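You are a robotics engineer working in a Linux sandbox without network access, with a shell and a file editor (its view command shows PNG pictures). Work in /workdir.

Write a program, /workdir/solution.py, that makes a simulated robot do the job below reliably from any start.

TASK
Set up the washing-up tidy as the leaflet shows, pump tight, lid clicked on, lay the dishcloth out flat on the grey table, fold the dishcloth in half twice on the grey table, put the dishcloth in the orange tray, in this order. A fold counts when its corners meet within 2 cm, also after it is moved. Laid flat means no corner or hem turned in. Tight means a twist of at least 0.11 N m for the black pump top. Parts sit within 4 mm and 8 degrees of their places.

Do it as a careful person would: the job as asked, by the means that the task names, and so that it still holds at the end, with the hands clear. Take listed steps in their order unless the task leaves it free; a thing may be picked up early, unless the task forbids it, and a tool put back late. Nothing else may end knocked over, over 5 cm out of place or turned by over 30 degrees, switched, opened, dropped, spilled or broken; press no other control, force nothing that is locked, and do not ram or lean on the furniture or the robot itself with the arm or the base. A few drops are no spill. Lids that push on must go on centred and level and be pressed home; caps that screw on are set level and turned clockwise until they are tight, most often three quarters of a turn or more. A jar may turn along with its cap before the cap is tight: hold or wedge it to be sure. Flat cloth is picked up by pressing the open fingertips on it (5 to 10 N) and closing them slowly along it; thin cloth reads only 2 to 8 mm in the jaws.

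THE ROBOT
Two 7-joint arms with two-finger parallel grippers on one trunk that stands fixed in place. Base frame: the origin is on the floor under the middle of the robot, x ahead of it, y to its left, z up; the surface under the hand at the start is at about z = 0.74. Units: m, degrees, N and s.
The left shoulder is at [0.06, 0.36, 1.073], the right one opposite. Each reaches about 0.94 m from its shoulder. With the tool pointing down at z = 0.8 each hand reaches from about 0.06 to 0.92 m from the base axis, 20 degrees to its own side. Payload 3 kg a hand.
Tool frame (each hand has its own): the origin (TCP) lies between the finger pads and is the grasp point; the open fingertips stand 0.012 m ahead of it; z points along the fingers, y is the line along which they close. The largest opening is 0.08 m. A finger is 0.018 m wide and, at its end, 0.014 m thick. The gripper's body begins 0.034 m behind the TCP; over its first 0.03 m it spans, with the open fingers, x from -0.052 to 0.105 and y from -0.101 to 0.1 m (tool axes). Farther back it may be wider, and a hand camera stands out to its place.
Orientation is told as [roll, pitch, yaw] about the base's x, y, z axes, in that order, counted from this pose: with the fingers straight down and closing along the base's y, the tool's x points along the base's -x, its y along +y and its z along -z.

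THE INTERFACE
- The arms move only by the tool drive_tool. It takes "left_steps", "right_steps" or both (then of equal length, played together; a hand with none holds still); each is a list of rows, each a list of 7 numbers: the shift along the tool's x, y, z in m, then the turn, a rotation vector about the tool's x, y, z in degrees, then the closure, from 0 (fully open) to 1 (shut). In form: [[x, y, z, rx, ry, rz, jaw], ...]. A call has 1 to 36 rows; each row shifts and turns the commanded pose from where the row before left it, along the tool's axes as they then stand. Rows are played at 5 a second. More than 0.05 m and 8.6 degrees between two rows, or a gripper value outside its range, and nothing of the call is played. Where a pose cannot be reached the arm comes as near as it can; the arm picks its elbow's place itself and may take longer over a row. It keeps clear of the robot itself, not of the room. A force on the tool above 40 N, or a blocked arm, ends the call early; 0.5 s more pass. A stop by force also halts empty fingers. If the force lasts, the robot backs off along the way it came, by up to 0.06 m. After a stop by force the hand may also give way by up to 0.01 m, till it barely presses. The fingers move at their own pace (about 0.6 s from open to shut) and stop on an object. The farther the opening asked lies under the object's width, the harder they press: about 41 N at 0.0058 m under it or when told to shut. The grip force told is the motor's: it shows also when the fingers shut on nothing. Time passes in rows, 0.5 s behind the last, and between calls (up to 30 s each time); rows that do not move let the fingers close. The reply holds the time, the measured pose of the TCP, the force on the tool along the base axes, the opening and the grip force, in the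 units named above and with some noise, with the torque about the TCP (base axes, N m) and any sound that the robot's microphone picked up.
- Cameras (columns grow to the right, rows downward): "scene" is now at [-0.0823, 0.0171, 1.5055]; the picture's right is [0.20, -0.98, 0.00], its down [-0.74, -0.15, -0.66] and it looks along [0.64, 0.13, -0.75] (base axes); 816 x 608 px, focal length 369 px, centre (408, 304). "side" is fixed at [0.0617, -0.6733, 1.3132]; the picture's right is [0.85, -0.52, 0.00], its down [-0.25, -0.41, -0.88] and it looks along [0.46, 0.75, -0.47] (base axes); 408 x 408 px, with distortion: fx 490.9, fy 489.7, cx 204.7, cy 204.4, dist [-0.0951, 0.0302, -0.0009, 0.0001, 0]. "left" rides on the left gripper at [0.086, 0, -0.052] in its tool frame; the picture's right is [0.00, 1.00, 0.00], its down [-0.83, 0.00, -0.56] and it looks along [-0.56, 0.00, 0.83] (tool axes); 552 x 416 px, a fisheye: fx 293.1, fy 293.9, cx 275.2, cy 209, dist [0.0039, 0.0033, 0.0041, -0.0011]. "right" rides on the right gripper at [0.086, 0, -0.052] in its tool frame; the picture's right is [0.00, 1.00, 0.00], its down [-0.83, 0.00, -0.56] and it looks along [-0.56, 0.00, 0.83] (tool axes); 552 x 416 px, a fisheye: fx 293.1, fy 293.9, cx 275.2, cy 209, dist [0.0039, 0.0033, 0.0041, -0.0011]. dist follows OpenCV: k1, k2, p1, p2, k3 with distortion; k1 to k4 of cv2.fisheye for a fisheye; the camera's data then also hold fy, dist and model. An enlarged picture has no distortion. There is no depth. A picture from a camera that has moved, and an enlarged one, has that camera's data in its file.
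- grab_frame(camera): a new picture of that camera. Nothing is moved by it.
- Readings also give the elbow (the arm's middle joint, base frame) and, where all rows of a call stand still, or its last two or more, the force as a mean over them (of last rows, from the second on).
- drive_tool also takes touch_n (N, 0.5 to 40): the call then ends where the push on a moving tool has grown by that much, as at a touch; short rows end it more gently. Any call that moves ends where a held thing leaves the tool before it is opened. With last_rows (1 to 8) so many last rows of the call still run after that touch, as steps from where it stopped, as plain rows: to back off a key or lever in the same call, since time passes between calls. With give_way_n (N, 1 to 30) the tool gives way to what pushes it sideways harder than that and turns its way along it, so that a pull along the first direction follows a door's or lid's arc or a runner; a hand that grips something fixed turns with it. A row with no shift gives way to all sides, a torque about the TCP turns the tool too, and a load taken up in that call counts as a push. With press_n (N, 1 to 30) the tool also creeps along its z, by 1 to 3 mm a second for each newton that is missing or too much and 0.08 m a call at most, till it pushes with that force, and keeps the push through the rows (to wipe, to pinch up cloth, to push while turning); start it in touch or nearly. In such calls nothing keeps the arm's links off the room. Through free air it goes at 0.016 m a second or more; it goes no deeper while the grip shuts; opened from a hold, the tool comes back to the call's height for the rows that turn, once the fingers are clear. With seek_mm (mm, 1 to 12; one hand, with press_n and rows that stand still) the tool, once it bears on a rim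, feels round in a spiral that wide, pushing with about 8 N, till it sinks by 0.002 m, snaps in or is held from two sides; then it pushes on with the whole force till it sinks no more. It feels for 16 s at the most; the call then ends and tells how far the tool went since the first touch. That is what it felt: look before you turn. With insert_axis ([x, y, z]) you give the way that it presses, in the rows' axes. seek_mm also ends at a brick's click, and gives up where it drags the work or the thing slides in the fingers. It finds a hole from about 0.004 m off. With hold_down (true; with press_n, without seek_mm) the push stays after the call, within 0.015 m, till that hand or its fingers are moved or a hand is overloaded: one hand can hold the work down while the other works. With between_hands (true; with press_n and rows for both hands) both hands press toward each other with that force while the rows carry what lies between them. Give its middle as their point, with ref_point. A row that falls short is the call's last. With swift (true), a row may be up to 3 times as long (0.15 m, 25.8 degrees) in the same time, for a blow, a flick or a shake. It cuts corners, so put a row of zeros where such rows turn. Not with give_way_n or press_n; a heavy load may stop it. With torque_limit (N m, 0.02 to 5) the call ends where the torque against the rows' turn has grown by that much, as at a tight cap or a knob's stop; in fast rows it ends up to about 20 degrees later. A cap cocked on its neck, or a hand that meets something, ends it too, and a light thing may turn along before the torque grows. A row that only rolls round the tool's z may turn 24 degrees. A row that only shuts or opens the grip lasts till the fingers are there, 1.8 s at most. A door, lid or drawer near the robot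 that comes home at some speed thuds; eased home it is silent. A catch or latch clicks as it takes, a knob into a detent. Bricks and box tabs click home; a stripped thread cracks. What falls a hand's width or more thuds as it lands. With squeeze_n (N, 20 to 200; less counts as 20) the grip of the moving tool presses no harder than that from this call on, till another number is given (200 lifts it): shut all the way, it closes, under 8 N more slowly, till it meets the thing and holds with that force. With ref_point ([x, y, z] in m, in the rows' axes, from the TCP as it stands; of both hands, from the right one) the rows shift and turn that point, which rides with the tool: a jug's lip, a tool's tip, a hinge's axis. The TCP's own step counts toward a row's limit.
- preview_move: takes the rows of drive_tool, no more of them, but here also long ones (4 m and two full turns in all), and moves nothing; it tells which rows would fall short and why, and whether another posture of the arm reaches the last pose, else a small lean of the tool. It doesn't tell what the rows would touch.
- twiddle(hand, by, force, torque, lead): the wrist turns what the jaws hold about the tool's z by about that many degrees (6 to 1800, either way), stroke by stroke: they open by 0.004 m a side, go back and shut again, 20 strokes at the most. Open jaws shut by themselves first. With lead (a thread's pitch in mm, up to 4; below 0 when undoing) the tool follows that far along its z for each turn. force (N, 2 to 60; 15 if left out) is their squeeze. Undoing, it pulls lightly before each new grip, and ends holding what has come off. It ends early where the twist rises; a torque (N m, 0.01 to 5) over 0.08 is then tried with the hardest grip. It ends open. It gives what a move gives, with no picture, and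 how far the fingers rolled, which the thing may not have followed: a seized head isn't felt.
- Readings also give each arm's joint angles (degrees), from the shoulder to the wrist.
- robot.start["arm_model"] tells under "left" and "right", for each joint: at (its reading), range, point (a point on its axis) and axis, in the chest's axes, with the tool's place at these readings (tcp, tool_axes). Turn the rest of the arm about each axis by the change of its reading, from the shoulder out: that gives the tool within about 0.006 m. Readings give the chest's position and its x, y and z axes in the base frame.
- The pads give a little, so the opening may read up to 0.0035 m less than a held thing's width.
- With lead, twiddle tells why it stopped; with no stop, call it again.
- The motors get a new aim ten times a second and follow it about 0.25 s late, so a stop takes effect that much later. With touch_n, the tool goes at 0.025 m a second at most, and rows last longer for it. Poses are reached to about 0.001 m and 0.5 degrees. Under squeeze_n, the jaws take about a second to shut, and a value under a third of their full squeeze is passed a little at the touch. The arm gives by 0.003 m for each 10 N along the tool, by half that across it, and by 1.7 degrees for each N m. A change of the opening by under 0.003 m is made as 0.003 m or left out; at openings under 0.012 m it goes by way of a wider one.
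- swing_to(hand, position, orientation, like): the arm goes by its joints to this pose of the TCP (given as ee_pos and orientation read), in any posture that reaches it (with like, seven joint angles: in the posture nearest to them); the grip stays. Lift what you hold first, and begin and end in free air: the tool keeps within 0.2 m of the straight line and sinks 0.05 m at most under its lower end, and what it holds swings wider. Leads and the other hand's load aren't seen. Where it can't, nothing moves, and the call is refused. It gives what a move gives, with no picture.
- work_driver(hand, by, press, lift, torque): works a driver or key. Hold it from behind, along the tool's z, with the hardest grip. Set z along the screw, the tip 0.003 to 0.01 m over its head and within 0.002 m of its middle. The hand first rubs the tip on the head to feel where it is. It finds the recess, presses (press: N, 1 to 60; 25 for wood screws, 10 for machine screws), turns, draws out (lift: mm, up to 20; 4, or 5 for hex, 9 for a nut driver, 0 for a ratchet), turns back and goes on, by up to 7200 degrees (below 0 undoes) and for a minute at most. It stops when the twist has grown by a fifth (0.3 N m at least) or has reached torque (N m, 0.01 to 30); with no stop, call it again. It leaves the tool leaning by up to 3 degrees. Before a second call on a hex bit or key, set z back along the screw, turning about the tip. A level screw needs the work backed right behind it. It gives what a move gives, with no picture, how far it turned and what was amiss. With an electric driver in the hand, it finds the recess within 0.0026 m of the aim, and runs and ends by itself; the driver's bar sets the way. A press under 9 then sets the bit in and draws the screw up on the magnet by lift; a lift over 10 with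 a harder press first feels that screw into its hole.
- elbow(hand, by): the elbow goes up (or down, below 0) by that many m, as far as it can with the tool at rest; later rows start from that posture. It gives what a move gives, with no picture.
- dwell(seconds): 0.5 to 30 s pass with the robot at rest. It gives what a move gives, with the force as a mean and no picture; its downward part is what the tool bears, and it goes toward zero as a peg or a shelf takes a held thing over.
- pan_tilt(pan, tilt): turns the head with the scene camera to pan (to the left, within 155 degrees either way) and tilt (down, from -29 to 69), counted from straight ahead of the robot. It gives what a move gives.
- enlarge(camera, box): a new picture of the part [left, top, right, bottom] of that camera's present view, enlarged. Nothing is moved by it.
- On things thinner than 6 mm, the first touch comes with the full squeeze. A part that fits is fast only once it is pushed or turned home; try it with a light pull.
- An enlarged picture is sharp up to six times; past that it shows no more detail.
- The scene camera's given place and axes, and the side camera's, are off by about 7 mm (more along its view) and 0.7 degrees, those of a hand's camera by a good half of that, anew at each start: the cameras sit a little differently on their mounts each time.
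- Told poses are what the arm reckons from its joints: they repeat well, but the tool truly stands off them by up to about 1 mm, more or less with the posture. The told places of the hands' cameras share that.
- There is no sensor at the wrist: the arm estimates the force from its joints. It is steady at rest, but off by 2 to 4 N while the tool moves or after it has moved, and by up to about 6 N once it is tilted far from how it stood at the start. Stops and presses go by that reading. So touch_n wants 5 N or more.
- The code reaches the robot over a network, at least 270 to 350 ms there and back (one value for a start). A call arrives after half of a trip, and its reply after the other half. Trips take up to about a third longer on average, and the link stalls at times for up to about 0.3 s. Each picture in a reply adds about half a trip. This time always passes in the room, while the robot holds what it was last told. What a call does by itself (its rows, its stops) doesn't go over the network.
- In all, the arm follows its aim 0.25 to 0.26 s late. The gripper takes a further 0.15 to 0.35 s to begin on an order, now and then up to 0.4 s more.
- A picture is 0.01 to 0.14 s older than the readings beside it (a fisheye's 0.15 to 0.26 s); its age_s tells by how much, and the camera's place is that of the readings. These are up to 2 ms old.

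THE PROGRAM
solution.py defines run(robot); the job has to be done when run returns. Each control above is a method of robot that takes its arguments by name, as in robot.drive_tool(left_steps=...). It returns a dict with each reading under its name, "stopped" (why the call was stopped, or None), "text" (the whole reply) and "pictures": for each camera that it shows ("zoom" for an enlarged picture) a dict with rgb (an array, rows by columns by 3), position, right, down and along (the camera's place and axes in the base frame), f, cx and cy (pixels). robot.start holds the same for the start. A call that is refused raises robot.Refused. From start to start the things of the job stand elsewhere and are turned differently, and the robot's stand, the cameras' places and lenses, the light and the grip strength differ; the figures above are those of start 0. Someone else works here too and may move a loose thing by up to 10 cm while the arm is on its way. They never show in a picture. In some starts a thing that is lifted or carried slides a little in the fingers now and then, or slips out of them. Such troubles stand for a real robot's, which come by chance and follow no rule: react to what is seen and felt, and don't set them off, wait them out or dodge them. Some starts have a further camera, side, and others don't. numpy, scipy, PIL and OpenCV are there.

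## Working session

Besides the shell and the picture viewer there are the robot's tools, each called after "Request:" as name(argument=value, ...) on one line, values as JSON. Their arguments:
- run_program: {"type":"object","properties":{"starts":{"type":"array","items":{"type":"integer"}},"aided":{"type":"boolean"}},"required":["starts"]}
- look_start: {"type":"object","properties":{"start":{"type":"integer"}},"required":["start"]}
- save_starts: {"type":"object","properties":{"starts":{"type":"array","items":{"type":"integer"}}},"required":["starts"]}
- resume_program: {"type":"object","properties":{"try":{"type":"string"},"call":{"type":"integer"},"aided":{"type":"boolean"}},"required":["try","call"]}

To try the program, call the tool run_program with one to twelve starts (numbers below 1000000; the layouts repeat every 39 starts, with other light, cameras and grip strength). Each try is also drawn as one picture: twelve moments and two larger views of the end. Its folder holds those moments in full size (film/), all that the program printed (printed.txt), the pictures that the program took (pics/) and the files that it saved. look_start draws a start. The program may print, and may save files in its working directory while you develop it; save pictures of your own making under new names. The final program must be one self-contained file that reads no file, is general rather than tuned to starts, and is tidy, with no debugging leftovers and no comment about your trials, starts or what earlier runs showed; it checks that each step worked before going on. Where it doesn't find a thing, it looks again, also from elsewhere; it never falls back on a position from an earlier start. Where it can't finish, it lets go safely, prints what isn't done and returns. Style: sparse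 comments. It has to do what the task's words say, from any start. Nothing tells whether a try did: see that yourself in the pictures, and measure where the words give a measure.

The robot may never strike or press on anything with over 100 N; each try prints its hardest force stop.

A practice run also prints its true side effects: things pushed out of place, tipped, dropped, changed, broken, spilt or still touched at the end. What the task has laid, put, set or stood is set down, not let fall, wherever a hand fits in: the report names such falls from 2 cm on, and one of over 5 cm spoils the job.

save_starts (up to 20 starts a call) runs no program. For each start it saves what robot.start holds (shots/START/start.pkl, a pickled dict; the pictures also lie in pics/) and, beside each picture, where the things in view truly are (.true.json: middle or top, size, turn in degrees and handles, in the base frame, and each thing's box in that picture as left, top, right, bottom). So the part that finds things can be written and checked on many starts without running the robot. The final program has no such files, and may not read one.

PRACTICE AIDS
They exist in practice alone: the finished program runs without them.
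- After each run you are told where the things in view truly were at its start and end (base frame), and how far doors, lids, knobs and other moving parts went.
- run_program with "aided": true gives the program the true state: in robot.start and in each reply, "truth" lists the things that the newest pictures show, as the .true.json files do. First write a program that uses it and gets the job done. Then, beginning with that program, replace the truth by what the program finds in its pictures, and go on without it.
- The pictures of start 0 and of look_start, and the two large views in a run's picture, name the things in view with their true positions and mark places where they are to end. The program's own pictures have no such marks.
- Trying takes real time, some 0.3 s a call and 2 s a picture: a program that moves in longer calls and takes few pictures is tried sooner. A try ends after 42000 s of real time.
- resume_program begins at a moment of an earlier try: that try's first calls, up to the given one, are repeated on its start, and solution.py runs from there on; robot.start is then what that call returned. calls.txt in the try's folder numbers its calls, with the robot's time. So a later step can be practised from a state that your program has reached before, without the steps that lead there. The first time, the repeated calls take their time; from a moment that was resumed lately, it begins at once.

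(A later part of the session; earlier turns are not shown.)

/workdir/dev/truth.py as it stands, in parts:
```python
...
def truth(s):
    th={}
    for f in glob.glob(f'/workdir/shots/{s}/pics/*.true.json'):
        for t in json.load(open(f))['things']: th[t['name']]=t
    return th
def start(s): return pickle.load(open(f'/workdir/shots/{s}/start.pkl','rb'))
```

View /workdir/dev/v/a.png

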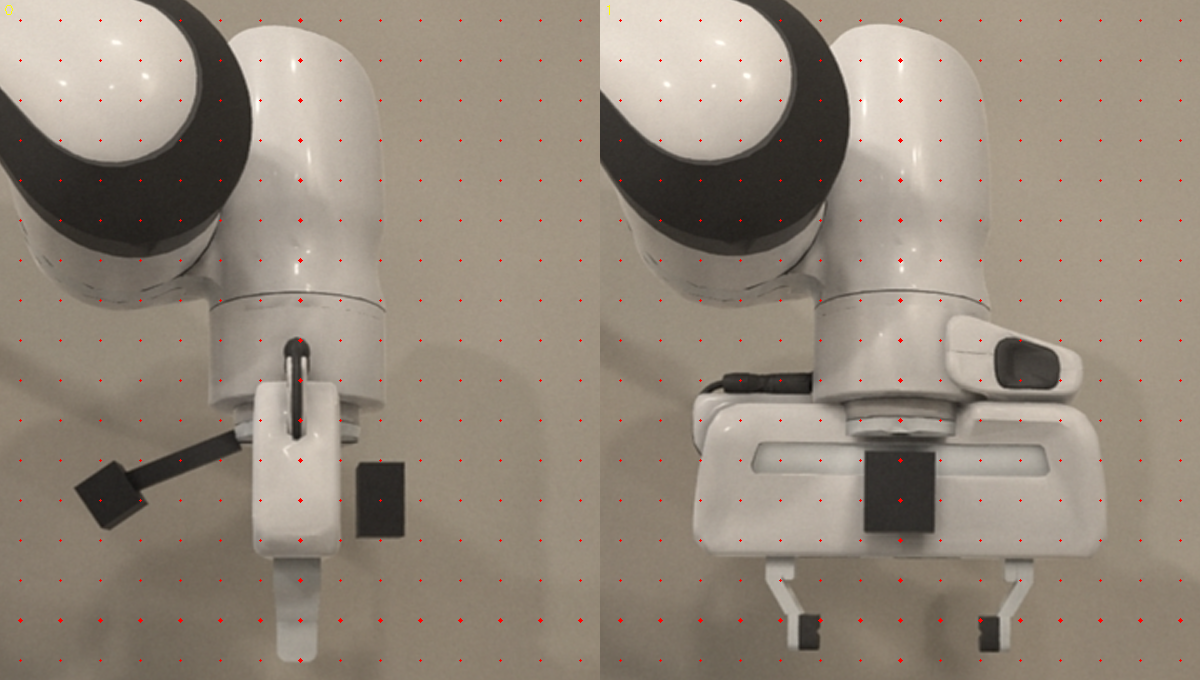

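```bash
cd /workdir; ls; ls dev runs shots | head -80; cat dev/lib0.py; cat dev/kin0.py; cat dev/pic.py dev/truth.py dev/sheet.py dev/lg.sh
```

```text
dev
pics
runs
shots
solution.py
start0
dev:
__pycache__
kin0.py
lg.sh
lib0.py
pic.py
sheet.py
truth.py
v

runs:
002_start3
003_start3
004_start0
005_start0
005_start1
005_start2
006_start0
006_start117
006_start156
006_start195
006_start234
006_start273
006_start312
006_start351
006_start39
006_start390
006_start429
006_start78
007_start11
007_start128
007_start50
007_start89
008_start15
008_start3

shots:
0
1
10
11
12
13
14
15
16
17
18
19
2
3
4
5
6
7
8
9
import numpy as np, cv2, time, pickle
from scipy.spatial.transform import Rotation as Rot
R0=np.diag([-1.,1,-1])
def ori(roll=0,pitch=0,yaw=0): return Rot.from_euler('xyz',[roll,pitch,yaw],degrees=True).as_matrix()@R0
def rv(v): return Rot.from_rotvec(v,degrees=True).as_matrix()
def logR(R): return Rot.from_matrix(R).as_rotvec(degrees=True)
A=np.array
def proj(p,X):
    d=np.array(X)-p['position']
    return A([p['cx']+p['f']*d@p['right']/(d@p['along']), p['cy']+p['f']*d@p['down']/(d@p['along'])])
class Bot:
    def __init__(s,robot):
        s.r=robot; s.st=dict(robot.start); s.jaw={h:0. if s.st[h+'_finger_gap']>0.075 else (1. if s.st[h+'_grasp_force']>5 else 1-s.st[h+'_finger_gap']/0.08) for h in('left','right')}
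        s.truth={}; s.take(robot.start); s.t0=time.time(); s.scene=robot.start.get('pictures',{}).get('scene')
    def take(s,r):
        s.st.update({k:v for k,v in r.items() if k!='pictures'})
        for t in r.get('truth',[]) or []: s.truth[t['name']]=t
        return r
    def pose(s,h): return A(s.st[h+'_ee_pos']),ori(*s.st[h+'_orientation'])
    def rows(s,h,way,n):
        p,R=s.pose(h); j=s.jaw[h]; out=[]
        for (q,Q,k),m in zip(way,n):
            q=p if q is None else A(q,float); Q=R if Q is None else Q; k=j if k is None else k
            w=logR(R.T@Q)/m; d=(q-p)/m
            for i in range(m):
                out.append([*map(float,R.T@d),*map(float,w),float(j+(k-j)*(i+1)/m)]); R=R@rv(w)
            p,j=q,k
        s.jaw[h]=j
        return out
    def go(s,step=0.04,turn=8,n=None,left=None,right=None,say=True,**kw):
        ways={h:w for h,w in(('left',left),('right',right)) if w}
        L=len(next(iter(ways.values()))); cnt=[1]*L
        for h,w in ways.items():
            p,R=s.pose(h)
            for i,(q,Q,k) in enumerate(w):
                q=p if q is None else A(q,float); Q=R if Q is None else Q
                cnt[i]=max(cnt[i],int(np.ceil(np.linalg.norm(q-p)/step)),int(np.ceil(np.linalg.norm(logR(R.T@Q))/turn)))
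                p,R=q,Q
        if n: cnt=[max(a,b) for a,b in zip(cnt,n if hasattr(n,'__len__') else [n]*L)]
        rows={h+'_steps':s.rows(h,w,cnt) for h,w in ways.items()}
        for i in range(0,sum(cnt),36):
            r=s.take(s.r.drive_tool(**{k:v[i:i+36] for k,v in rows.items()},**kw))
            if say: s.say(r,ways)
            if r['stopped']: break
        return r
    def say(s,r,hs):
        known=('stopped','text','t','chest position','chest axes','head pan, tilt','pictures','truth')
        extra={k:v for k,v in r.items() if k not in known and not k.startswith(('left','right'))}
        print('t %.1f (%.0fs)'%(r['t'],time.time()-s.t0),*[(h[0],r[h+'_ee_pos'],r[h+'_orientation'],'F',r[h+'_ft_force'],'T',r[h+'_ft_torque'],'gap',r[h+'_finger_gap'],r[h+'_grasp_force']) for h in hs],r['stopped'] or '',extra or '')
    def zoom(s,X,rad,cam='scene'):
        if s.scene is None: s.scene=s.r.grab_frame(camera='scene')['pictures']['scene']
        p=s.scene; c=proj(p,X); k=p['f']*rad/((A(X)-p['position'])@p['along'])
        r=s.take(s.r.enlarge(camera='scene',box=[int(max(0,c[0]-k*1.34)),int(max(0,c[1]-k)),int(min(816,c[0]+k*1.34)),int(min(608,c[1]+k))]))
        return r['pictures']['zoom']
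    def grab(s,cam): return s.take(s.r.grab_frame(camera=cam))['pictures'][cam]
    def cloth(s):
        c=s.truth['dishcloth']; print('   cloth',c['own_corners'],c['lies_open'],c['top_z'],{k:v for k,v in c.items() if k not in('own_corners','lies_open','top_z','name','centre','corners')}); return A(c['own_corners'])
import os,sys
def setup():
    sys.stdout=open('log.txt','w',buffering=1)
    return int(os.getcwd().split('start')[-1].split('_')[0])
def project(p,X):
    d=np.asarray(X,float)-p['position']; x=d@p['right']; y=d@p['down']; z=d@p['along']
    if p.get('model')=='fisheye':
        r=np.hypot(x,y)+1e-12; t=np.arctan2(r,z); k=p['dist']; t2=t*t
        s=t*(1+t2*(k[0]+t2*(k[1]+t2*(k[2]+t2*k[3]))))/r
    else: s=1/np.maximum(z,1e-6)
    return np.stack([p['cx']+p['f']*x*s,p['cy']+p.get('fy',p['f'])*y*s],-1)
def topview(p,c,half,res=0.001,z=0.742):
    n=int(round(2*half/res)); g=(np.arange(n)-n/2+0.5)*res
    X=np.stack(np.broadcast_arrays(c[0]-g[:,None],c[1]-g[None,:],z),-1)
    uv=project(p,X).astype(np.float32)
    return cv2.remap(np.ascontiguousarray(p['rgb']),uv[...,0],uv[...,1],cv2.INTER_LINEAR),X
def green(im):
    f=cv2.GaussianBlur(im.astype(np.float32),(0,0),1)+4
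    m=(f[...,1]/np.maximum(f[...,0],f[...,2])>1.15).astype(np.uint8)
    return cv2.morphologyEx(m,cv2.MORPH_CLOSE,cv2.getStructuringElement(cv2.MORPH_ELLIPSE,(15,15)))
def yawof(d): return np.degrees(np.arctan2(d[1],d[0]))
def wrap(a,p=360): return (a+p/2)%p-p/2
class Rec:
    def __init__(s,r): s._r=r; s.start=r.start; s.Refused=r.Refused; s.log=[('start',{},{k:v for k,v in r.start.items() if k!='pictures'})]
    def __getattr__(s,n):
        f=getattr(s._r,n)
        def g(**kw):
            r=f(**kw); s.log.append((n,kw,{k:v for k,v in r.items() if k!='pictures'})); pickle.dump(s.log,open('rec.pkl','wb')); return r
        return g
CAM=A([0.086,0,-0.052]); AL=A([-0.56,0,0.83])
def campose(target,dist,yaw,el):
    R=ori(0,34-el,yaw); c=A(target)-dist*(R@AL); return c-R@CAM,R
def hzoom(b,h,X,rad):
    p,R=b.pose(h); cam={'position':p+R@CAM,'right':R[:,1],'down':R@A([-0.828,0,-0.561]),'along':R@A([-0.561,0,0.828]),'f':293.,'cx':275.,'cy':209.,'model':'fisheye','dist':[0,0,0,0]}
    c=project(cam,X); k=293*rad/np.linalg.norm(A(X)-cam['position'])
    return b.take(b.r.enlarge(camera=h,box=[int(max(0,c[0]-k)),int(max(0,c[1]-k)),int(min(552,c[0]+k)),int(min(416,c[1]+k))]))['pictures']['zoom']
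import numpy as np
from scipy.spatial.transform import Rotation as Rot
class Kin:
    def __init__(s,m,chest):
        s.at=np.radians(m['at']); s.lim=np.radians(m['range']); s.pt=np.array(m['point'])+chest; s.ax=np.array(m['axis']); s.ax/=np.linalg.norm(s.ax,axis=1)[:,None]
        s.tcp=np.array(m['tcp'])+chest; s.R=np.array(m['tool_axes']).T
    def fk(s,q):
        R=np.eye(3); t=np.zeros(3); P=[];Ax=[]
        for i in range(7):
            p=R@s.pt[i]+t; a=R@s.ax[i]; P.append(p);Ax.append(a)
            Q=Rot.from_rotvec(a*(q[i]-s.at[i])).as_matrix(); R=Q@R; t=Q@(t-p)+p
        return R@s.tcp+t,R@s.R,np.array(P),np.array(Ax)
    def step(s,q,p,R,W=None):
        for _ in range(4):
            x,Q,P,Ax=s.fk(q); J=np.vstack([np.cross(Ax,x-P).T,Ax.T]); e=np.r_[p-x,Rot.from_matrix(R@Q.T).as_rotvec()]
            Wi=np.eye(7) if W is None else np.diag(W)
            q=q+Wi@J.T@np.linalg.solve(J@Wi@J.T+1e-5*np.eye(6),e)
        return q
import json,cv2,numpy as np
def load(path):
    p=json.load(open(path[:-4]+'.json'))
    for k in('position','right','down','along','dist'):
        if k in p: p[k]=np.array(p[k],float)
    p['rgb']=cv2.imread(path)[...,::-1].copy(); return p
import json,glob,pickle,numpy as np
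def truth(s):
    th={}
    for f in glob.glob(f'/workdir/shots/{s}/pics/*.true.json'):
        for t in json.load(open(f))['things']: th[t['name']]=t
    return th
def start(s): return pickle.load(open(f'/workdir/shots/{s}/start.pkl','rb'))
import sys, numpy as np, cv2
def sheet(paths, out, cols=3, scale=1.0, labels=None):
    ims=[]
    for i,p in enumerate(paths):
        im=cv2.imread(p) if isinstance(p,str) else p.copy()
        if scale!=1: im=cv2.resize(im,None,fx=scale,fy=scale,interpolation=cv2.INTER_AREA if scale<1 else cv2.INTER_CUBIC)
        lab=labels[i] if labels else (p.replace('/pics','')[-28:] if isinstance(p,str) else str(i))
        cv2.putText(im,str(lab),(4,14),0,0.45,(0,255,255),1)
        ims.append(im)
    h=max(i.shape[0] for i in ims); w=max(i.shape[1] for i in ims)
    rows=(len(ims)+cols-1)//cols
    S=np.zeros((rows*h,cols*w,3),np.uint8)
    for i,im in enumerate(ims):
        r,c=divmod(i,cols); S[r*h:r*h+im.shape[0],c*w:c*w+im.shape[1]]=im
    cv2.imwrite(out,S)
if __name__=='__main__':
    sheet(sys.argv[4:],sys.argv[1],int(sys.argv[2]),float(sys.argv[3]))
#!/bin/bash
cat "$@" | sed -e "s/'T', \[[^]]*\], //g" -e 's/{.*}//' -e "s/[(),']//g" | cut -c1-${W:-200}
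```

View /workdir/start0/pics/000_scene.png

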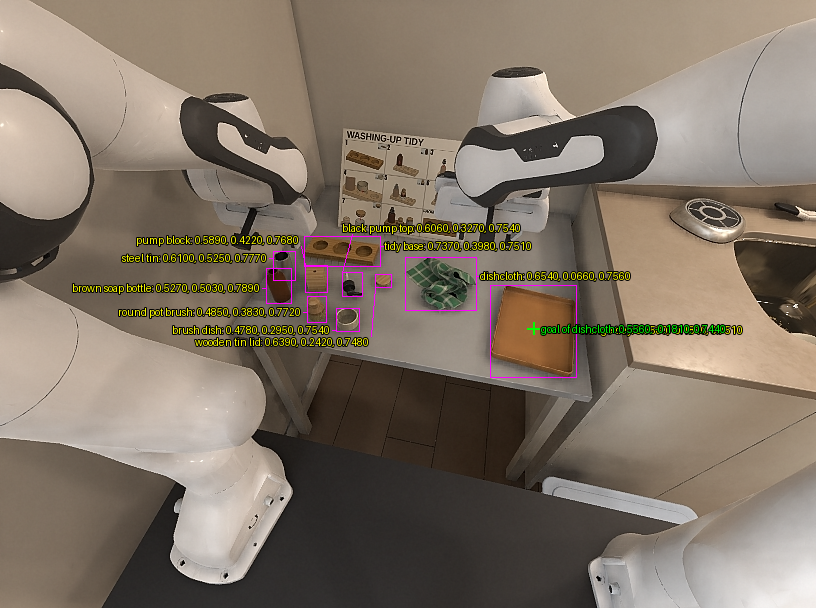

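```bash
cd /workdir; python3 -c "
import sys; sys.path.insert(0,'dev')
from truth import *
np.set_printoptions(precision=4,suppress=True,linewidth=200)
s=start(0)
for h in('left','right'):
    m=s['arm_model'][h]
    for k,v in m.items(): print(h,k,v)
print([k for k in s.keys()])
for i in range(20):
    t=truth(i); s=start(i)
    print(i, 'chest',s['chest position'], 'L',s['left_ee_pos'],s['left_joint angles'], 'head', s['head pan, tilt'], list(s['pictures'].keys()))
print(truth(0))
"; ls dev/v | head -100; ls pics | head
```

```text
left at [-11.02, -15.98, 1.75, 148.13, 0.56, 47.94, -9.77]
left range [[-164.0, 164.0], [-99.0, 99.0], [-164.0, 164.0], [6.0, 174.0], [-164.0, 164.0], [-33.0, 179.0], [-209.0, 119.0]]
left point [[0.06, 0.36, 0.0], [0.06, 0.36, 0.0], [-0.0254, 0.3434, 0.3038], [0.0529, 0.3561, 0.3265], [0.3881, 0.4129, 0.1299], [0.3881, 0.4129, 0.1299], [0.4747, 0.4278, 0.0227]]
left axis [[0.0, 0.0, -1.0], [-0.1912, 0.9816, 0.0], [0.2702, 0.0526, -0.9614], [-0.1623, 0.9867, 0.0084], [-0.7305, -0.1259, 0.6712], [-0.1688, 0.9857, 0.0011], [0.0018, -0.0008, 1.0]]
left slides [False, False, False, False, False, False, False]
left tcp [0.4745, 0.4279, -0.0773]
left tool_axes [[-1.0, 0.0009, 0.0018], [0.0009, 1.0, 0.0008], [-0.0018, 0.0008, -1.0]]
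right at [32.2, 5.5, 5.48, 115.21, -0.59, 59.31, 37.98]
right range [[-164.0, 164.0], [-99.0, 99.0], [-164.0, 164.0], [6.0, 174.0], [-164.0, 164.0], [-33.0, 179.0], [-209.0, 119.0]]
right point [[0.06, -0.36, 0.0], [0.06, -0.36, 0.0], [0.0856, -0.3439, 0.3145], [0.1506, -0.2936, 0.3067], [0.4447, -0.0653, 0.1817], [0.4447, -0.0653, 0.1817], [0.5141, -0.0112, 0.0747]]
right axis [[0.0, 0.0, 1.0], [-0.5329, 0.8462, 0.0], [0.0811, 0.051, 0.9954], [-0.6108, 0.7917, 0.0091], [0.678, 0.529, -0.5103], [-0.615, 0.7885, 0.0003], [-0.0001, 0.0003, -1.0]]
right slides [False, False, False, False, False, False, False]
right tcp [0.5141, -0.0111, -0.0253]
right tool_axes [[-1.0, 0.0004, 0.0001], [0.0004, 1.0, 0.0003], [-0.0001, 0.0003, -1.0]]
['stopped', 'text', 't', 'left_ee_pos', 'left_orientation', 'left_ft_force', 'left_ft_torque', 'left_finger_gap', 'left_grasp_force', 'left_joint angles', 'left_elbow', 'right_ee_pos', 'right_orientation', 'right_ft_force', 'right_ft_torque', 'right_finger_gap', 'right_grasp_force', 'right_joint angles', 'right_elbow', 'chest position', 'chest axes', 'head pan, tilt', 'pictures', 'arm_model']
0 chest [-0.0001, -0.0001, 1.073] L [0.4744, 0.4281, 0.9957] [-11.0, -16.0, 1.7, 148.1, 0.6, 47.9, -9.8] head [11.8, 48.8] ['scene', 'right', 'left', 'side']
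1 chest [-0.0, -0.0001, 1.073] L [0.4133, 0.3772, 1.0149] [-4.1, -30.7, 1.3, 157.7, 0.8, 53.1, -3.5] head [12.8, 53.5] ['scene', 'right', 'left', 'side']
2 chest [-0.0001, 0.0003, 1.0732] L [0.4596, 0.2999, 1.0095] [4.0, -20.4, 4.6, 150.0, 2.0, 50.3, 7.0] head [4.8, 50.8] ['scene', 'right', 'left', 'side']
3 chest [0.0, 0.0002, 1.0731] L [0.3992, 0.3971, 0.9826] [-8.4, -29.8, 2.4, 162.3, 1.5, 47.6, -7.5] head [10.2, 53.3] ['scene', 'right', 'left', 'side']
4 chest [-0.0001, 0.0001, 1.073] L [0.4716, 0.5073, 1.0178] [-20.7, -15.1, 0.9, 143.6, 0.3, 51.4, -19.9] head [16.7, 48.5] ['scene', 'right', 'left', 'side']
5 chest [-0.0, -0.0, 1.0729] L [0.4556, 0.3614, 1.0183] [-3.6, -22.8, 3.4, 150.7, 1.7, 52.1, -1.5] head [7.8, 49.1] ['scene', 'right', 'left', 'side']
6 chest [-0.0001, -0.0002, 1.073] L [0.4747, 0.3849, 1.0373] [-4.4, -20.6, 0.9, 145.7, 0.4, 54.8, -3.8] head [9.6, 50.7] ['scene', 'right', 'left', 'side']
7 chest [-0.0, -0.0001, 1.0729] L [0.4507, 0.4735, 1.0107] [-17.6, -19.8, 1.4, 149.3, 0.5, 50.7, -16.7] head [13.9, 50.6] ['scene', 'right', 'left', 'side']
8 chest [0.0001, -0.0001, 1.0731] L [0.4056, 0.4701, 1.0106] [-20.6, -28.5, 2.9, 156.7, 1.9, 51.9, -18.9] head [17.7, 56.7] ['scene', 'right', 'left', 'side']
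9 chest [0.0, -0.0002, 1.0731] L [0.476, 0.4421, 1.0025] [-12.8, -15.9, 1.6, 146.9, 0.7, 49.1, -11.5] head [8.3, 47.2] ['scene', 'right', 'left', 'side']
10 chest [0.0002, 0.0, 1.073] L [0.4603, 0.3674, 1.0571] [-4.0, -24.9, 2.8, 146.3, 1.4, 58.6, -2.2] head [10.8, 51.9] ['scene', 'right', 'left', 'side']
11 chest [0.0002, 0.0, 1.073] L [0.4545, 0.2976, 1.0719] [4.1, -26.1, 4.6, 145.0, 2.3, 61.0, 7.1] head [6.7, 51.7] ['scene', 'right', 'left', 'side']
12 chest [0.0, -0.0, 1.073] L [0.5351, 0.358, 1.0392] [0.5, -10.2, -0.2, 135.2, -0.1, 55.0, 0.3] head [4.8, 45.2] ['scene', 'right', 'left', 'side']
13 chest [-0.0002, 0.0001, 1.0729] L [0.4244, 0.4207, 1.0538] [-8.4, -30.8, -1.0, 151.6, -0.6, 59.2, -9.0] head [12.6, 50.8] ['scene', 'right', 'left', 'side']
14 chest [-0.0, -0.0, 1.0732] L [0.4168, 0.3491, 1.0757] [2.0, -34.6, -0.2, 151.1, -0.1, 63.5, 1.9] head [7.5, 48.7] ['scene', 'right', 'left', 'side']
15 chest [0.0, 0.0001, 1.0731] L [0.3866, 0.4046, 1.0049] [-11.3, -35.1, 3.8, 162.3, 2.7, 52.7, -9.9] head [7.7, 52.4] ['scene', 'right', 'left', 'side']
16 chest [0.0002, -0.0002, 1.073] L [0.4697, 0.4287, 0.9804] [-10.8, -15.2, 1.4, 150.0, 0.5, 45.2, -9.9] head [10.6, 49.2] ['scene', 'right', 'left', 'side']
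17 chest [-0.0, -0.0001, 1.0731] L [0.4701, 0.3394, 1.0193] [2.1, -20.0, 0.8, 148.1, 0.3, 52.0, 2.6] head [5.4, 51.4] ['scene', 'right', 'left', 'side']
18 chest [-0.0002, -0.0, 1.0731] L [0.4331, 0.2899, 1.0398] [5.1, -27.8, 5.4, 151.4, 3.0, 56.3, 8.2] head [13.1, 54.9] ['scene', 'right', 'left', 'side']
19 chest [-0.0002, -0.0001, 1.0731] L [0.3525, 0.388, 1.0394] [5.0, -47.4, -10.4, 164.0, -8.6, 63.0, 1.8] head [9.3, 47.8] ['scene', 'right', 'left', 'side']
{'tidy base': {'name': 'tidy base', 'centre': [0.737, 0.398, 0.751], 'size': [0.216, 0.08, 0.022], 'yaw': 91.0, 'tilt': 0, 'foot_top_z': [0.74, 0.762], 'box': [184, 265, 331, 310]}, 'brown soap bottle': {'name': 'brown soap bottle', 'centre': [0.527, 0.503, 0.789], 'size': [0.05, 0.05, 0.098], 'yaw': 24.0, 'tilt': 0, 'foot_top_z': [0.74, 0.838], 'box': [321, 142, 382, 221]}, 'brush dish': {'name': 'brush dish', 'centre': [0.478, 0.295, 0.754], 'size': [0.056, 0.056, 0.028], 'yaw': 95.0, 'tilt': 0, 'foot_top_z': [0.74, 0.768], 'box': [127, 99, 186, 158]}, 'steel tin': {'name': 'steel tin', 'centre': [0.61, 0.525, 0.777], 'size': [0.044, 0.044, 0.075], 'yaw': -11.0, 'tilt': 0, 'foot_top_z': [0.74, 0.815], 'box': [334, 212, 383, 273]}, 'round pot brush': {'name': 'round pot brush', 'centre': [0.485, 0.383, 0.772], 'size': [0.047, 0.047, 0.064], 'yaw': 107.0, 'tilt': 0, 'foot_top_z': [0.74, 0.804], 'box': [211, 106, 259, 163]}, 'black pump top': {'name': 'black pump top', 'centre': [0.606, 0.327, 0.754], 'size': [0.034, 0.051, 0.09], 'yaw': -64.0, 'tilt': 90, 'foot_top_z': [0.728, 0.779], 'box': [167, 190, 224, 248]}, 'wooden tin lid': {'name': 'wooden tin lid', 'centre': [0.639, 0.242, 0.748], 'size': [0.045, 0.045, 0.017], 'yaw': -25.0, 'tilt': 0, 'foot_top_z': [0.74, 0.757], 'box': [131, 225, 163, 255]}, 'dishcloth':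 {'name': 'dishcloth', 'centre': [0.654, 0.066, 0.756], 'corners': [[0.758, 0.13, 0.756], [0.691, 0.191, 0.741], [0.571, 0.058, 0.749], [0.685, -0.021, 0.741]], 'top_z': 0.805, 'own_corners': [[0.624, 0.073, 0.741], [0.607, 0.003, 0.748], [0.685, -0.021, 0.741], [0.691, 0.191, 0.741]], 'lies_open': 0.28, 'box': [18, 195, 132, 294]}, 'grey table': {'name': 'grey table', 'top': [0.748, 0.14, 0.74], 'size': [0.89, 0.705], 'yaw': -90.0}, 'tray': {'name': 'tray', 'top': [0.556, -0.181, 0.744], 'size': [0.184, 0.234], 'yaw': -96.0}, 'pump block': {'name': 'pump block', 'centre': [0.589, 0.422, 0.768], 'size': [0.048, 0.048, 0.056], 'yaw': -72.0, 'tilt': 0, 'foot_top_z': [0.74, 0.796], 'box': [244, 185, 299, 255]}, 'orange tray': {'name': 'orange tray', 'centre': [0.556, -0.181, 0.751], 'size': [0.19, 0.24, 0.022], 'yaw': -96.0, 'tilt': 0, 'foot_top_z': [0.74, 0.762], 'box': [-62, 114, 17, 253]}}
a.png
b.png
```

```bash
cd /workdir; python3 -c "
import sys; sys.path.insert(0,'dev')
from truth import *
sh={'tidy base':'base','brown soap bottle':'bot','black pump top':'pump','pump block':'blk','brush dish':'dish','round pot brush':'brush','steel tin':'tin','wooden tin lid':'lid','dishcloth':'cloth','orange tray':'tray'}
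for i in range(20):
    t=truth(i)
    print(i,' '.join('%s(%.2f,%.2f%s)'%(sh.get(k,k[:6]),v['centre'][0],v['centre'][1],(',%d'%v['yaw'] if sh.get(k) in('base','pump','tray','blk') and 'yaw' in v else '')) for k,v in t.items() if 'centre' in v))
"
```

```text
0 base(0.74,0.40,91) bot(0.53,0.50) dish(0.48,0.29) tin(0.61,0.53) brush(0.48,0.38) pump(0.61,0.33,-64) lid(0.64,0.24) cloth(0.65,0.07) blk(0.59,0.42,-72) tray(0.56,-0.18,-96)
1 base(0.64,0.33,-78) bot(0.51,0.44) dish(0.36,0.33) tin(0.58,0.50) brush(0.34,0.47) pump(0.47,0.18,125) lid(0.37,0.12) cloth(0.55,0.04) blk(0.51,0.36,-121) tray(0.57,-0.16,-101)
2 base(0.66,0.34,-96) bot(0.44,0.46) dish(0.37,0.36) tin(0.56,0.47) brush(0.39,0.17) pump(0.49,0.26,-42) lid(0.34,0.25) cloth(0.56,0.04) blk(0.54,0.37,-77) tray(0.62,-0.18,-104) tidy l(0.87,0.29)
3 base(0.60,0.44,-4) bot(0.40,0.39) dish(0.36,0.13) tin(0.61,0.20) brush(0.42,0.49) pump(0.60,0.29,-131) lid(0.45,0.20) cloth(0.54,0.02) blk(0.51,0.35,-91) tray(0.51,-0.17,-80) tidy l(0.84,0.24)
4 base(0.76,0.45,121) bot(0.61,0.54) dish(0.46,0.56) tin(0.58,0.32) brush(0.53,0.45) pump(0.43,0.44,-164) lid(0.51,0.30) cloth(0.67,0.12) tray(0.57,-0.05,-97) blk(0.62,0.46,-72)
5 base(0.70,0.33,71) bot(0.64,0.52) dish(0.40,0.52) tin(0.41,0.23) brush(0.43,0.34) pump(0.51,0.51,51) lid(0.57,0.24) cloth(0.66,0.06) blk(0.55,0.36,-121) tray(0.64,-0.13,-72)
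6 base(0.71,0.29,89) bot(0.72,0.52) dish(0.61,0.45) tin(0.45,0.20) brush(0.61,0.20) pump(0.42,0.46,96) lid(0.60,0.28) cloth(0.59,0.03) blk(0.53,0.36,-111) tray(0.55,-0.17,-82)
7 base(0.70,0.36,-75) bot(0.58,0.48) dish(0.47,0.48) tin(0.42,0.56) brush(0.43,0.35) pump(0.54,0.24,-145) lid(0.39,0.45) cloth(0.63,0.07) blk(0.51,0.41,-107) tray(0.59,-0.13,-70)
8 base(0.58,0.36,-89) bot(0.40,0.32) dish(0.42,0.52) tin(0.49,0.34) brush(0.52,0.56) pump(0.38,0.18,-11) lid(0.34,0.51) cloth(0.50,0.10) blk(0.48,0.43,-70) tray(0.43,-0.17,-92)
9 base(0.79,0.36,101) bot(0.58,0.51) dish(0.51,0.41) tin(0.61,0.21) brush(0.50,0.48) pump(0.70,0.49,25) lid(0.54,0.32) cloth(0.68,-0.01) blk(0.61,0.40,-68) tray(0.66,-0.23,-87)
10 base(0.68,0.41,-90) bot(0.57,0.46) dish(0.51,0.25) tin(0.50,0.35) brush(0.47,0.46) pump(0.57,0.34,-66) lid(0.33,0.27) cloth(0.57,0.12) tray(0.57,-0.14,-90) blk(0.58,0.34,-66)
11 base(0.61,0.37,-91) bot(0.51,0.39) dish(0.42,0.36) tin(0.42,0.49) brush(0.41,0.28) pump(0.71,0.35,-38) lid(0.33,0.20) cloth(0.56,0.04) tray(0.51,-0.23,-94) blk(0.52,0.27,-87)
12 base(0.85,0.32,-102) bot(0.73,0.20) dish(0.60,0.44) tin(0.69,0.28) brush(0.51,0.34) pump(0.48,0.45,133) lid(0.70,0.42) cloth(0.74,0.03) blk(0.56,0.24,-108) tray(0.66,-0.21,-94)
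13 base(0.72,0.39,-85) bot(0.40,0.41) dish(0.52,0.53) tin(0.41,0.50) brush(0.50,0.32) pump(0.59,0.33,158) lid(0.42,0.14) cloth(0.57,0.05) blk(0.61,0.42,-76) tray(0.60,-0.14,-113)
14 base(0.77,0.29,-75) bot(0.52,0.31) dish(0.70,0.47) tin(0.55,0.47) brush(0.47,0.22) pump(0.47,0.38,-86) lid(0.64,0.20) cloth(0.65,-0.00) tray(0.54,-0.19,-81) blk(0.63,0.28,-68)
15 base(0.66,0.42,93) bot(0.68,0.21) dish(0.36,0.45) tin(0.35,0.24) brush(0.46,0.33) pump(0.53,0.36,-72) lid(0.57,0.23) cloth(0.59,-0.01) blk(0.54,0.36,-72) tray(0.56,-0.18,-90)
16 base(0.74,0.35,-70) bot(0.58,0.50) dish(0.46,0.26) tin(0.61,0.32) brush(0.48,0.46) pump(0.56,0.39,-52) lid(0.59,0.24) cloth(0.64,0.07) blk(0.60,0.41,-84) tray(0.70,-0.19,-95)
17 base(0.68,0.40,104) bot(0.53,0.46) dish(0.32,0.28) tin(0.40,0.10) brush(0.44,0.36) pump(0.48,0.20,92) lid(0.65,0.22) cloth(0.57,0.03) blk(0.56,0.36,-89) tray(0.55,-0.17,-94)
18 base(0.64,0.29,-93) bot(0.55,0.37) dish(0.34,0.44) tin(0.35,0.32) brush(0.58,0.47) pump(0.42,0.35,179) lid(0.34,0.18) cloth(0.56,0.10) blk(0.53,0.26,-97) tray(0.59,-0.17,-80)
19 base(0.75,0.34,-110) bot(0.53,0.49) dish(0.71,0.52) tin(0.46,0.26) brush(0.63,0.55) pump(0.49,0.37,131) lid(0.46,0.55) cloth(0.69,0.06) tray(0.60,-0.13,-67) blk(0.63,0.40,-87)
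```

```bash
cd /workdir; ls runs/002_start3/pics runs/003_start3/pics runs/008_start15/pics runs/008_start3/pics | head -120; cat runs/008_start15/printed.txt | head -30; ls runs/008_start15; cat solution.py
```

```text
runs/002_start3/pics:
000_left.json
000_left.png
000_right.json
000_right.png
000_scene.json
000_scene.png
000_side.json
000_side.png

runs/003_start3/pics:
000_left.json
000_left.png
000_right.json
000_right.png
000_scene.json
000_scene.png
000_side.json
000_side.png
001_zoom.json
001_zoom.png
002_zoom.json
002_zoom.png
003_zoom.json
003_zoom.png
007_left.json
007_left.png
008_zoom.json
008_zoom.png
009_zoom.json
009_zoom.png
010_zoom.json
010_zoom.png
011_zoom.json
011_zoom.png
012_zoom.json
012_zoom.png

runs/008_start15/pics:
000_left.json
000_left.png
000_right.json
000_right.png
000_scene.json
000_scene.png
000_side.json
000_side.png
004_zoom.json
004_zoom.png
008_zoom.json
008_zoom.png
012_zoom.json
012_zoom.png
015_zoom.json
015_zoom.png
018_zoom.json
018_zoom.png
020_zoom.json
020_zoom.png
028_scene.json
028_scene.png
029_right.json
029_right.png

runs/008_start3/pics:
000_left.json
000_left.png
000_right.json
000_right.png
000_scene.json
000_scene.png
000_side.json
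000_side.png
005_zoom.json
005_zoom.png
009_zoom.json
009_zoom.png
013_zoom.json
013_zoom.png
016_zoom.json
016_zoom.png
020_zoom.json
020_zoom.png
024_zoom.json
024_zoom.png
027_zoom.json
027_zoom.png
031_zoom.json
031_zoom.png
035_zoom.json
035_zoom.png
039_zoom.json
039_zoom.png
042_zoom.json
042_zoom.png
046_zoom.json
046_zoom.png
050_zoom.json
050_zoom.png
053_zoom.json
053_zoom.png
calls.txt
film
film.png
log.txt
pics
printed.txt
rec.pkl
solution.py
import sys; sys.path.insert(0,'/workdir/dev')
from lib0 import *
def run(robot):
    S=setup(); b=Bot(Rec(robot)); T=dict(b.truth)
    def view(X,d,yaw,el,rad):
        p,R=campose(X,d,yaw,el); b.go(left=[(p,R,0)]); b.go(left=[(None,None,0)],say=False); print(b.st['left_joint angles'],b.st['left_elbow']); hzoom(b,'left',X,rad)
    b.go(right=[([0.45,-0.25,1.05],None,None)])
    if S==3:
        for n,rad in(('black pump top',0.06),('tidy base',0.12),('brown soap bottle',0.06),('round pot brush',0.045),('brush dish',0.04),('wooden tin lid',0.04),('steel tin',0.05)):
            X=T[n]['centre']
            for yaw,el in ((20,0),(0,55)):
                if X[0]<0.45 and el>0: yaw=80; el=50
                if X[0]<0.45 and el==0: yaw=80 if X[1]>0.4 else 20
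                view(X,0.27,yaw,el,rad)
    else:
        X=A(T['black pump top']['centre'])+[0,0,0.01]
        for yaw,el in ((0,0),(0,60),(80,60),(45,62)): view(X,0.27,yaw,el,0.06)
        b.go(left=[([0.5,0.3,1.05],ori(),0)],right=[([0.5,-0.12,1.1],ori(0,-45,90),0)])
        hzoom(b,'right',[0.5,0.3,1.13],0.2)
        b.go(left=[([0.5,0.3,1.05],ori(0,0,-90),0)])
        hzoom(b,'right',[0.5,0.3,1.13],0.2)
        b.go(left=[([0.5,0.3,1.05],ori(0,0,90),0)])
        b.go(left=[([0.5,0.49,1.05],None,0)]); print(b.st['left_joint angles'],b.st['left_elbow'])
        b.go(left=[([0.5,0.6,1.05],None,0)],step=0.004,touch_n=6); print(b.st['left_joint angles'],b.st['left_elbow'])
        b.grab('scene'); b.grab('right')
        b.go(left=[([0.5,0.4,1.05],None,0)])
        b.go(left=[([0.5,0.4,1.05],ori(),0)])
        b.go(left=[([0.5,0.55,1.05],None,0)],step=0.004,touch_n=6); print(b.st['left_joint angles'],b.st['left_elbow'])
        b.go(left=[([0.5,0.4,1.05],None,0)])
```

View /workdir/start0/pics/000_side.png

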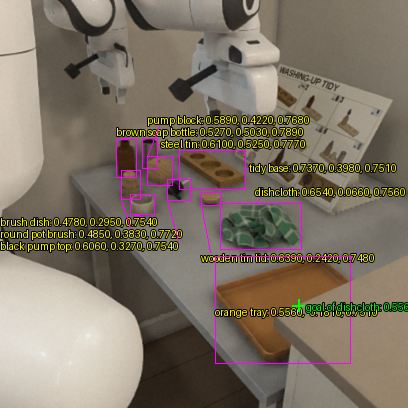

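```bash
cd /workdir; python3 dev/sheet.py dev/v/a.png 2 1.0 runs/003_start3/pics/001_zoom.png runs/003_start3/pics/002_zoom.png runs/003_start3/pics/003_zoom.png runs/003_start3/pics/007_left.png; python3 dev/sheet.py dev/v/b.png 4 0.7 runs/008_start3/pics/*zoom.png runs/008_start15/pics/004_zoom.png runs/008_start15/pics/008_zoom.png
```

```text
(no output)
```

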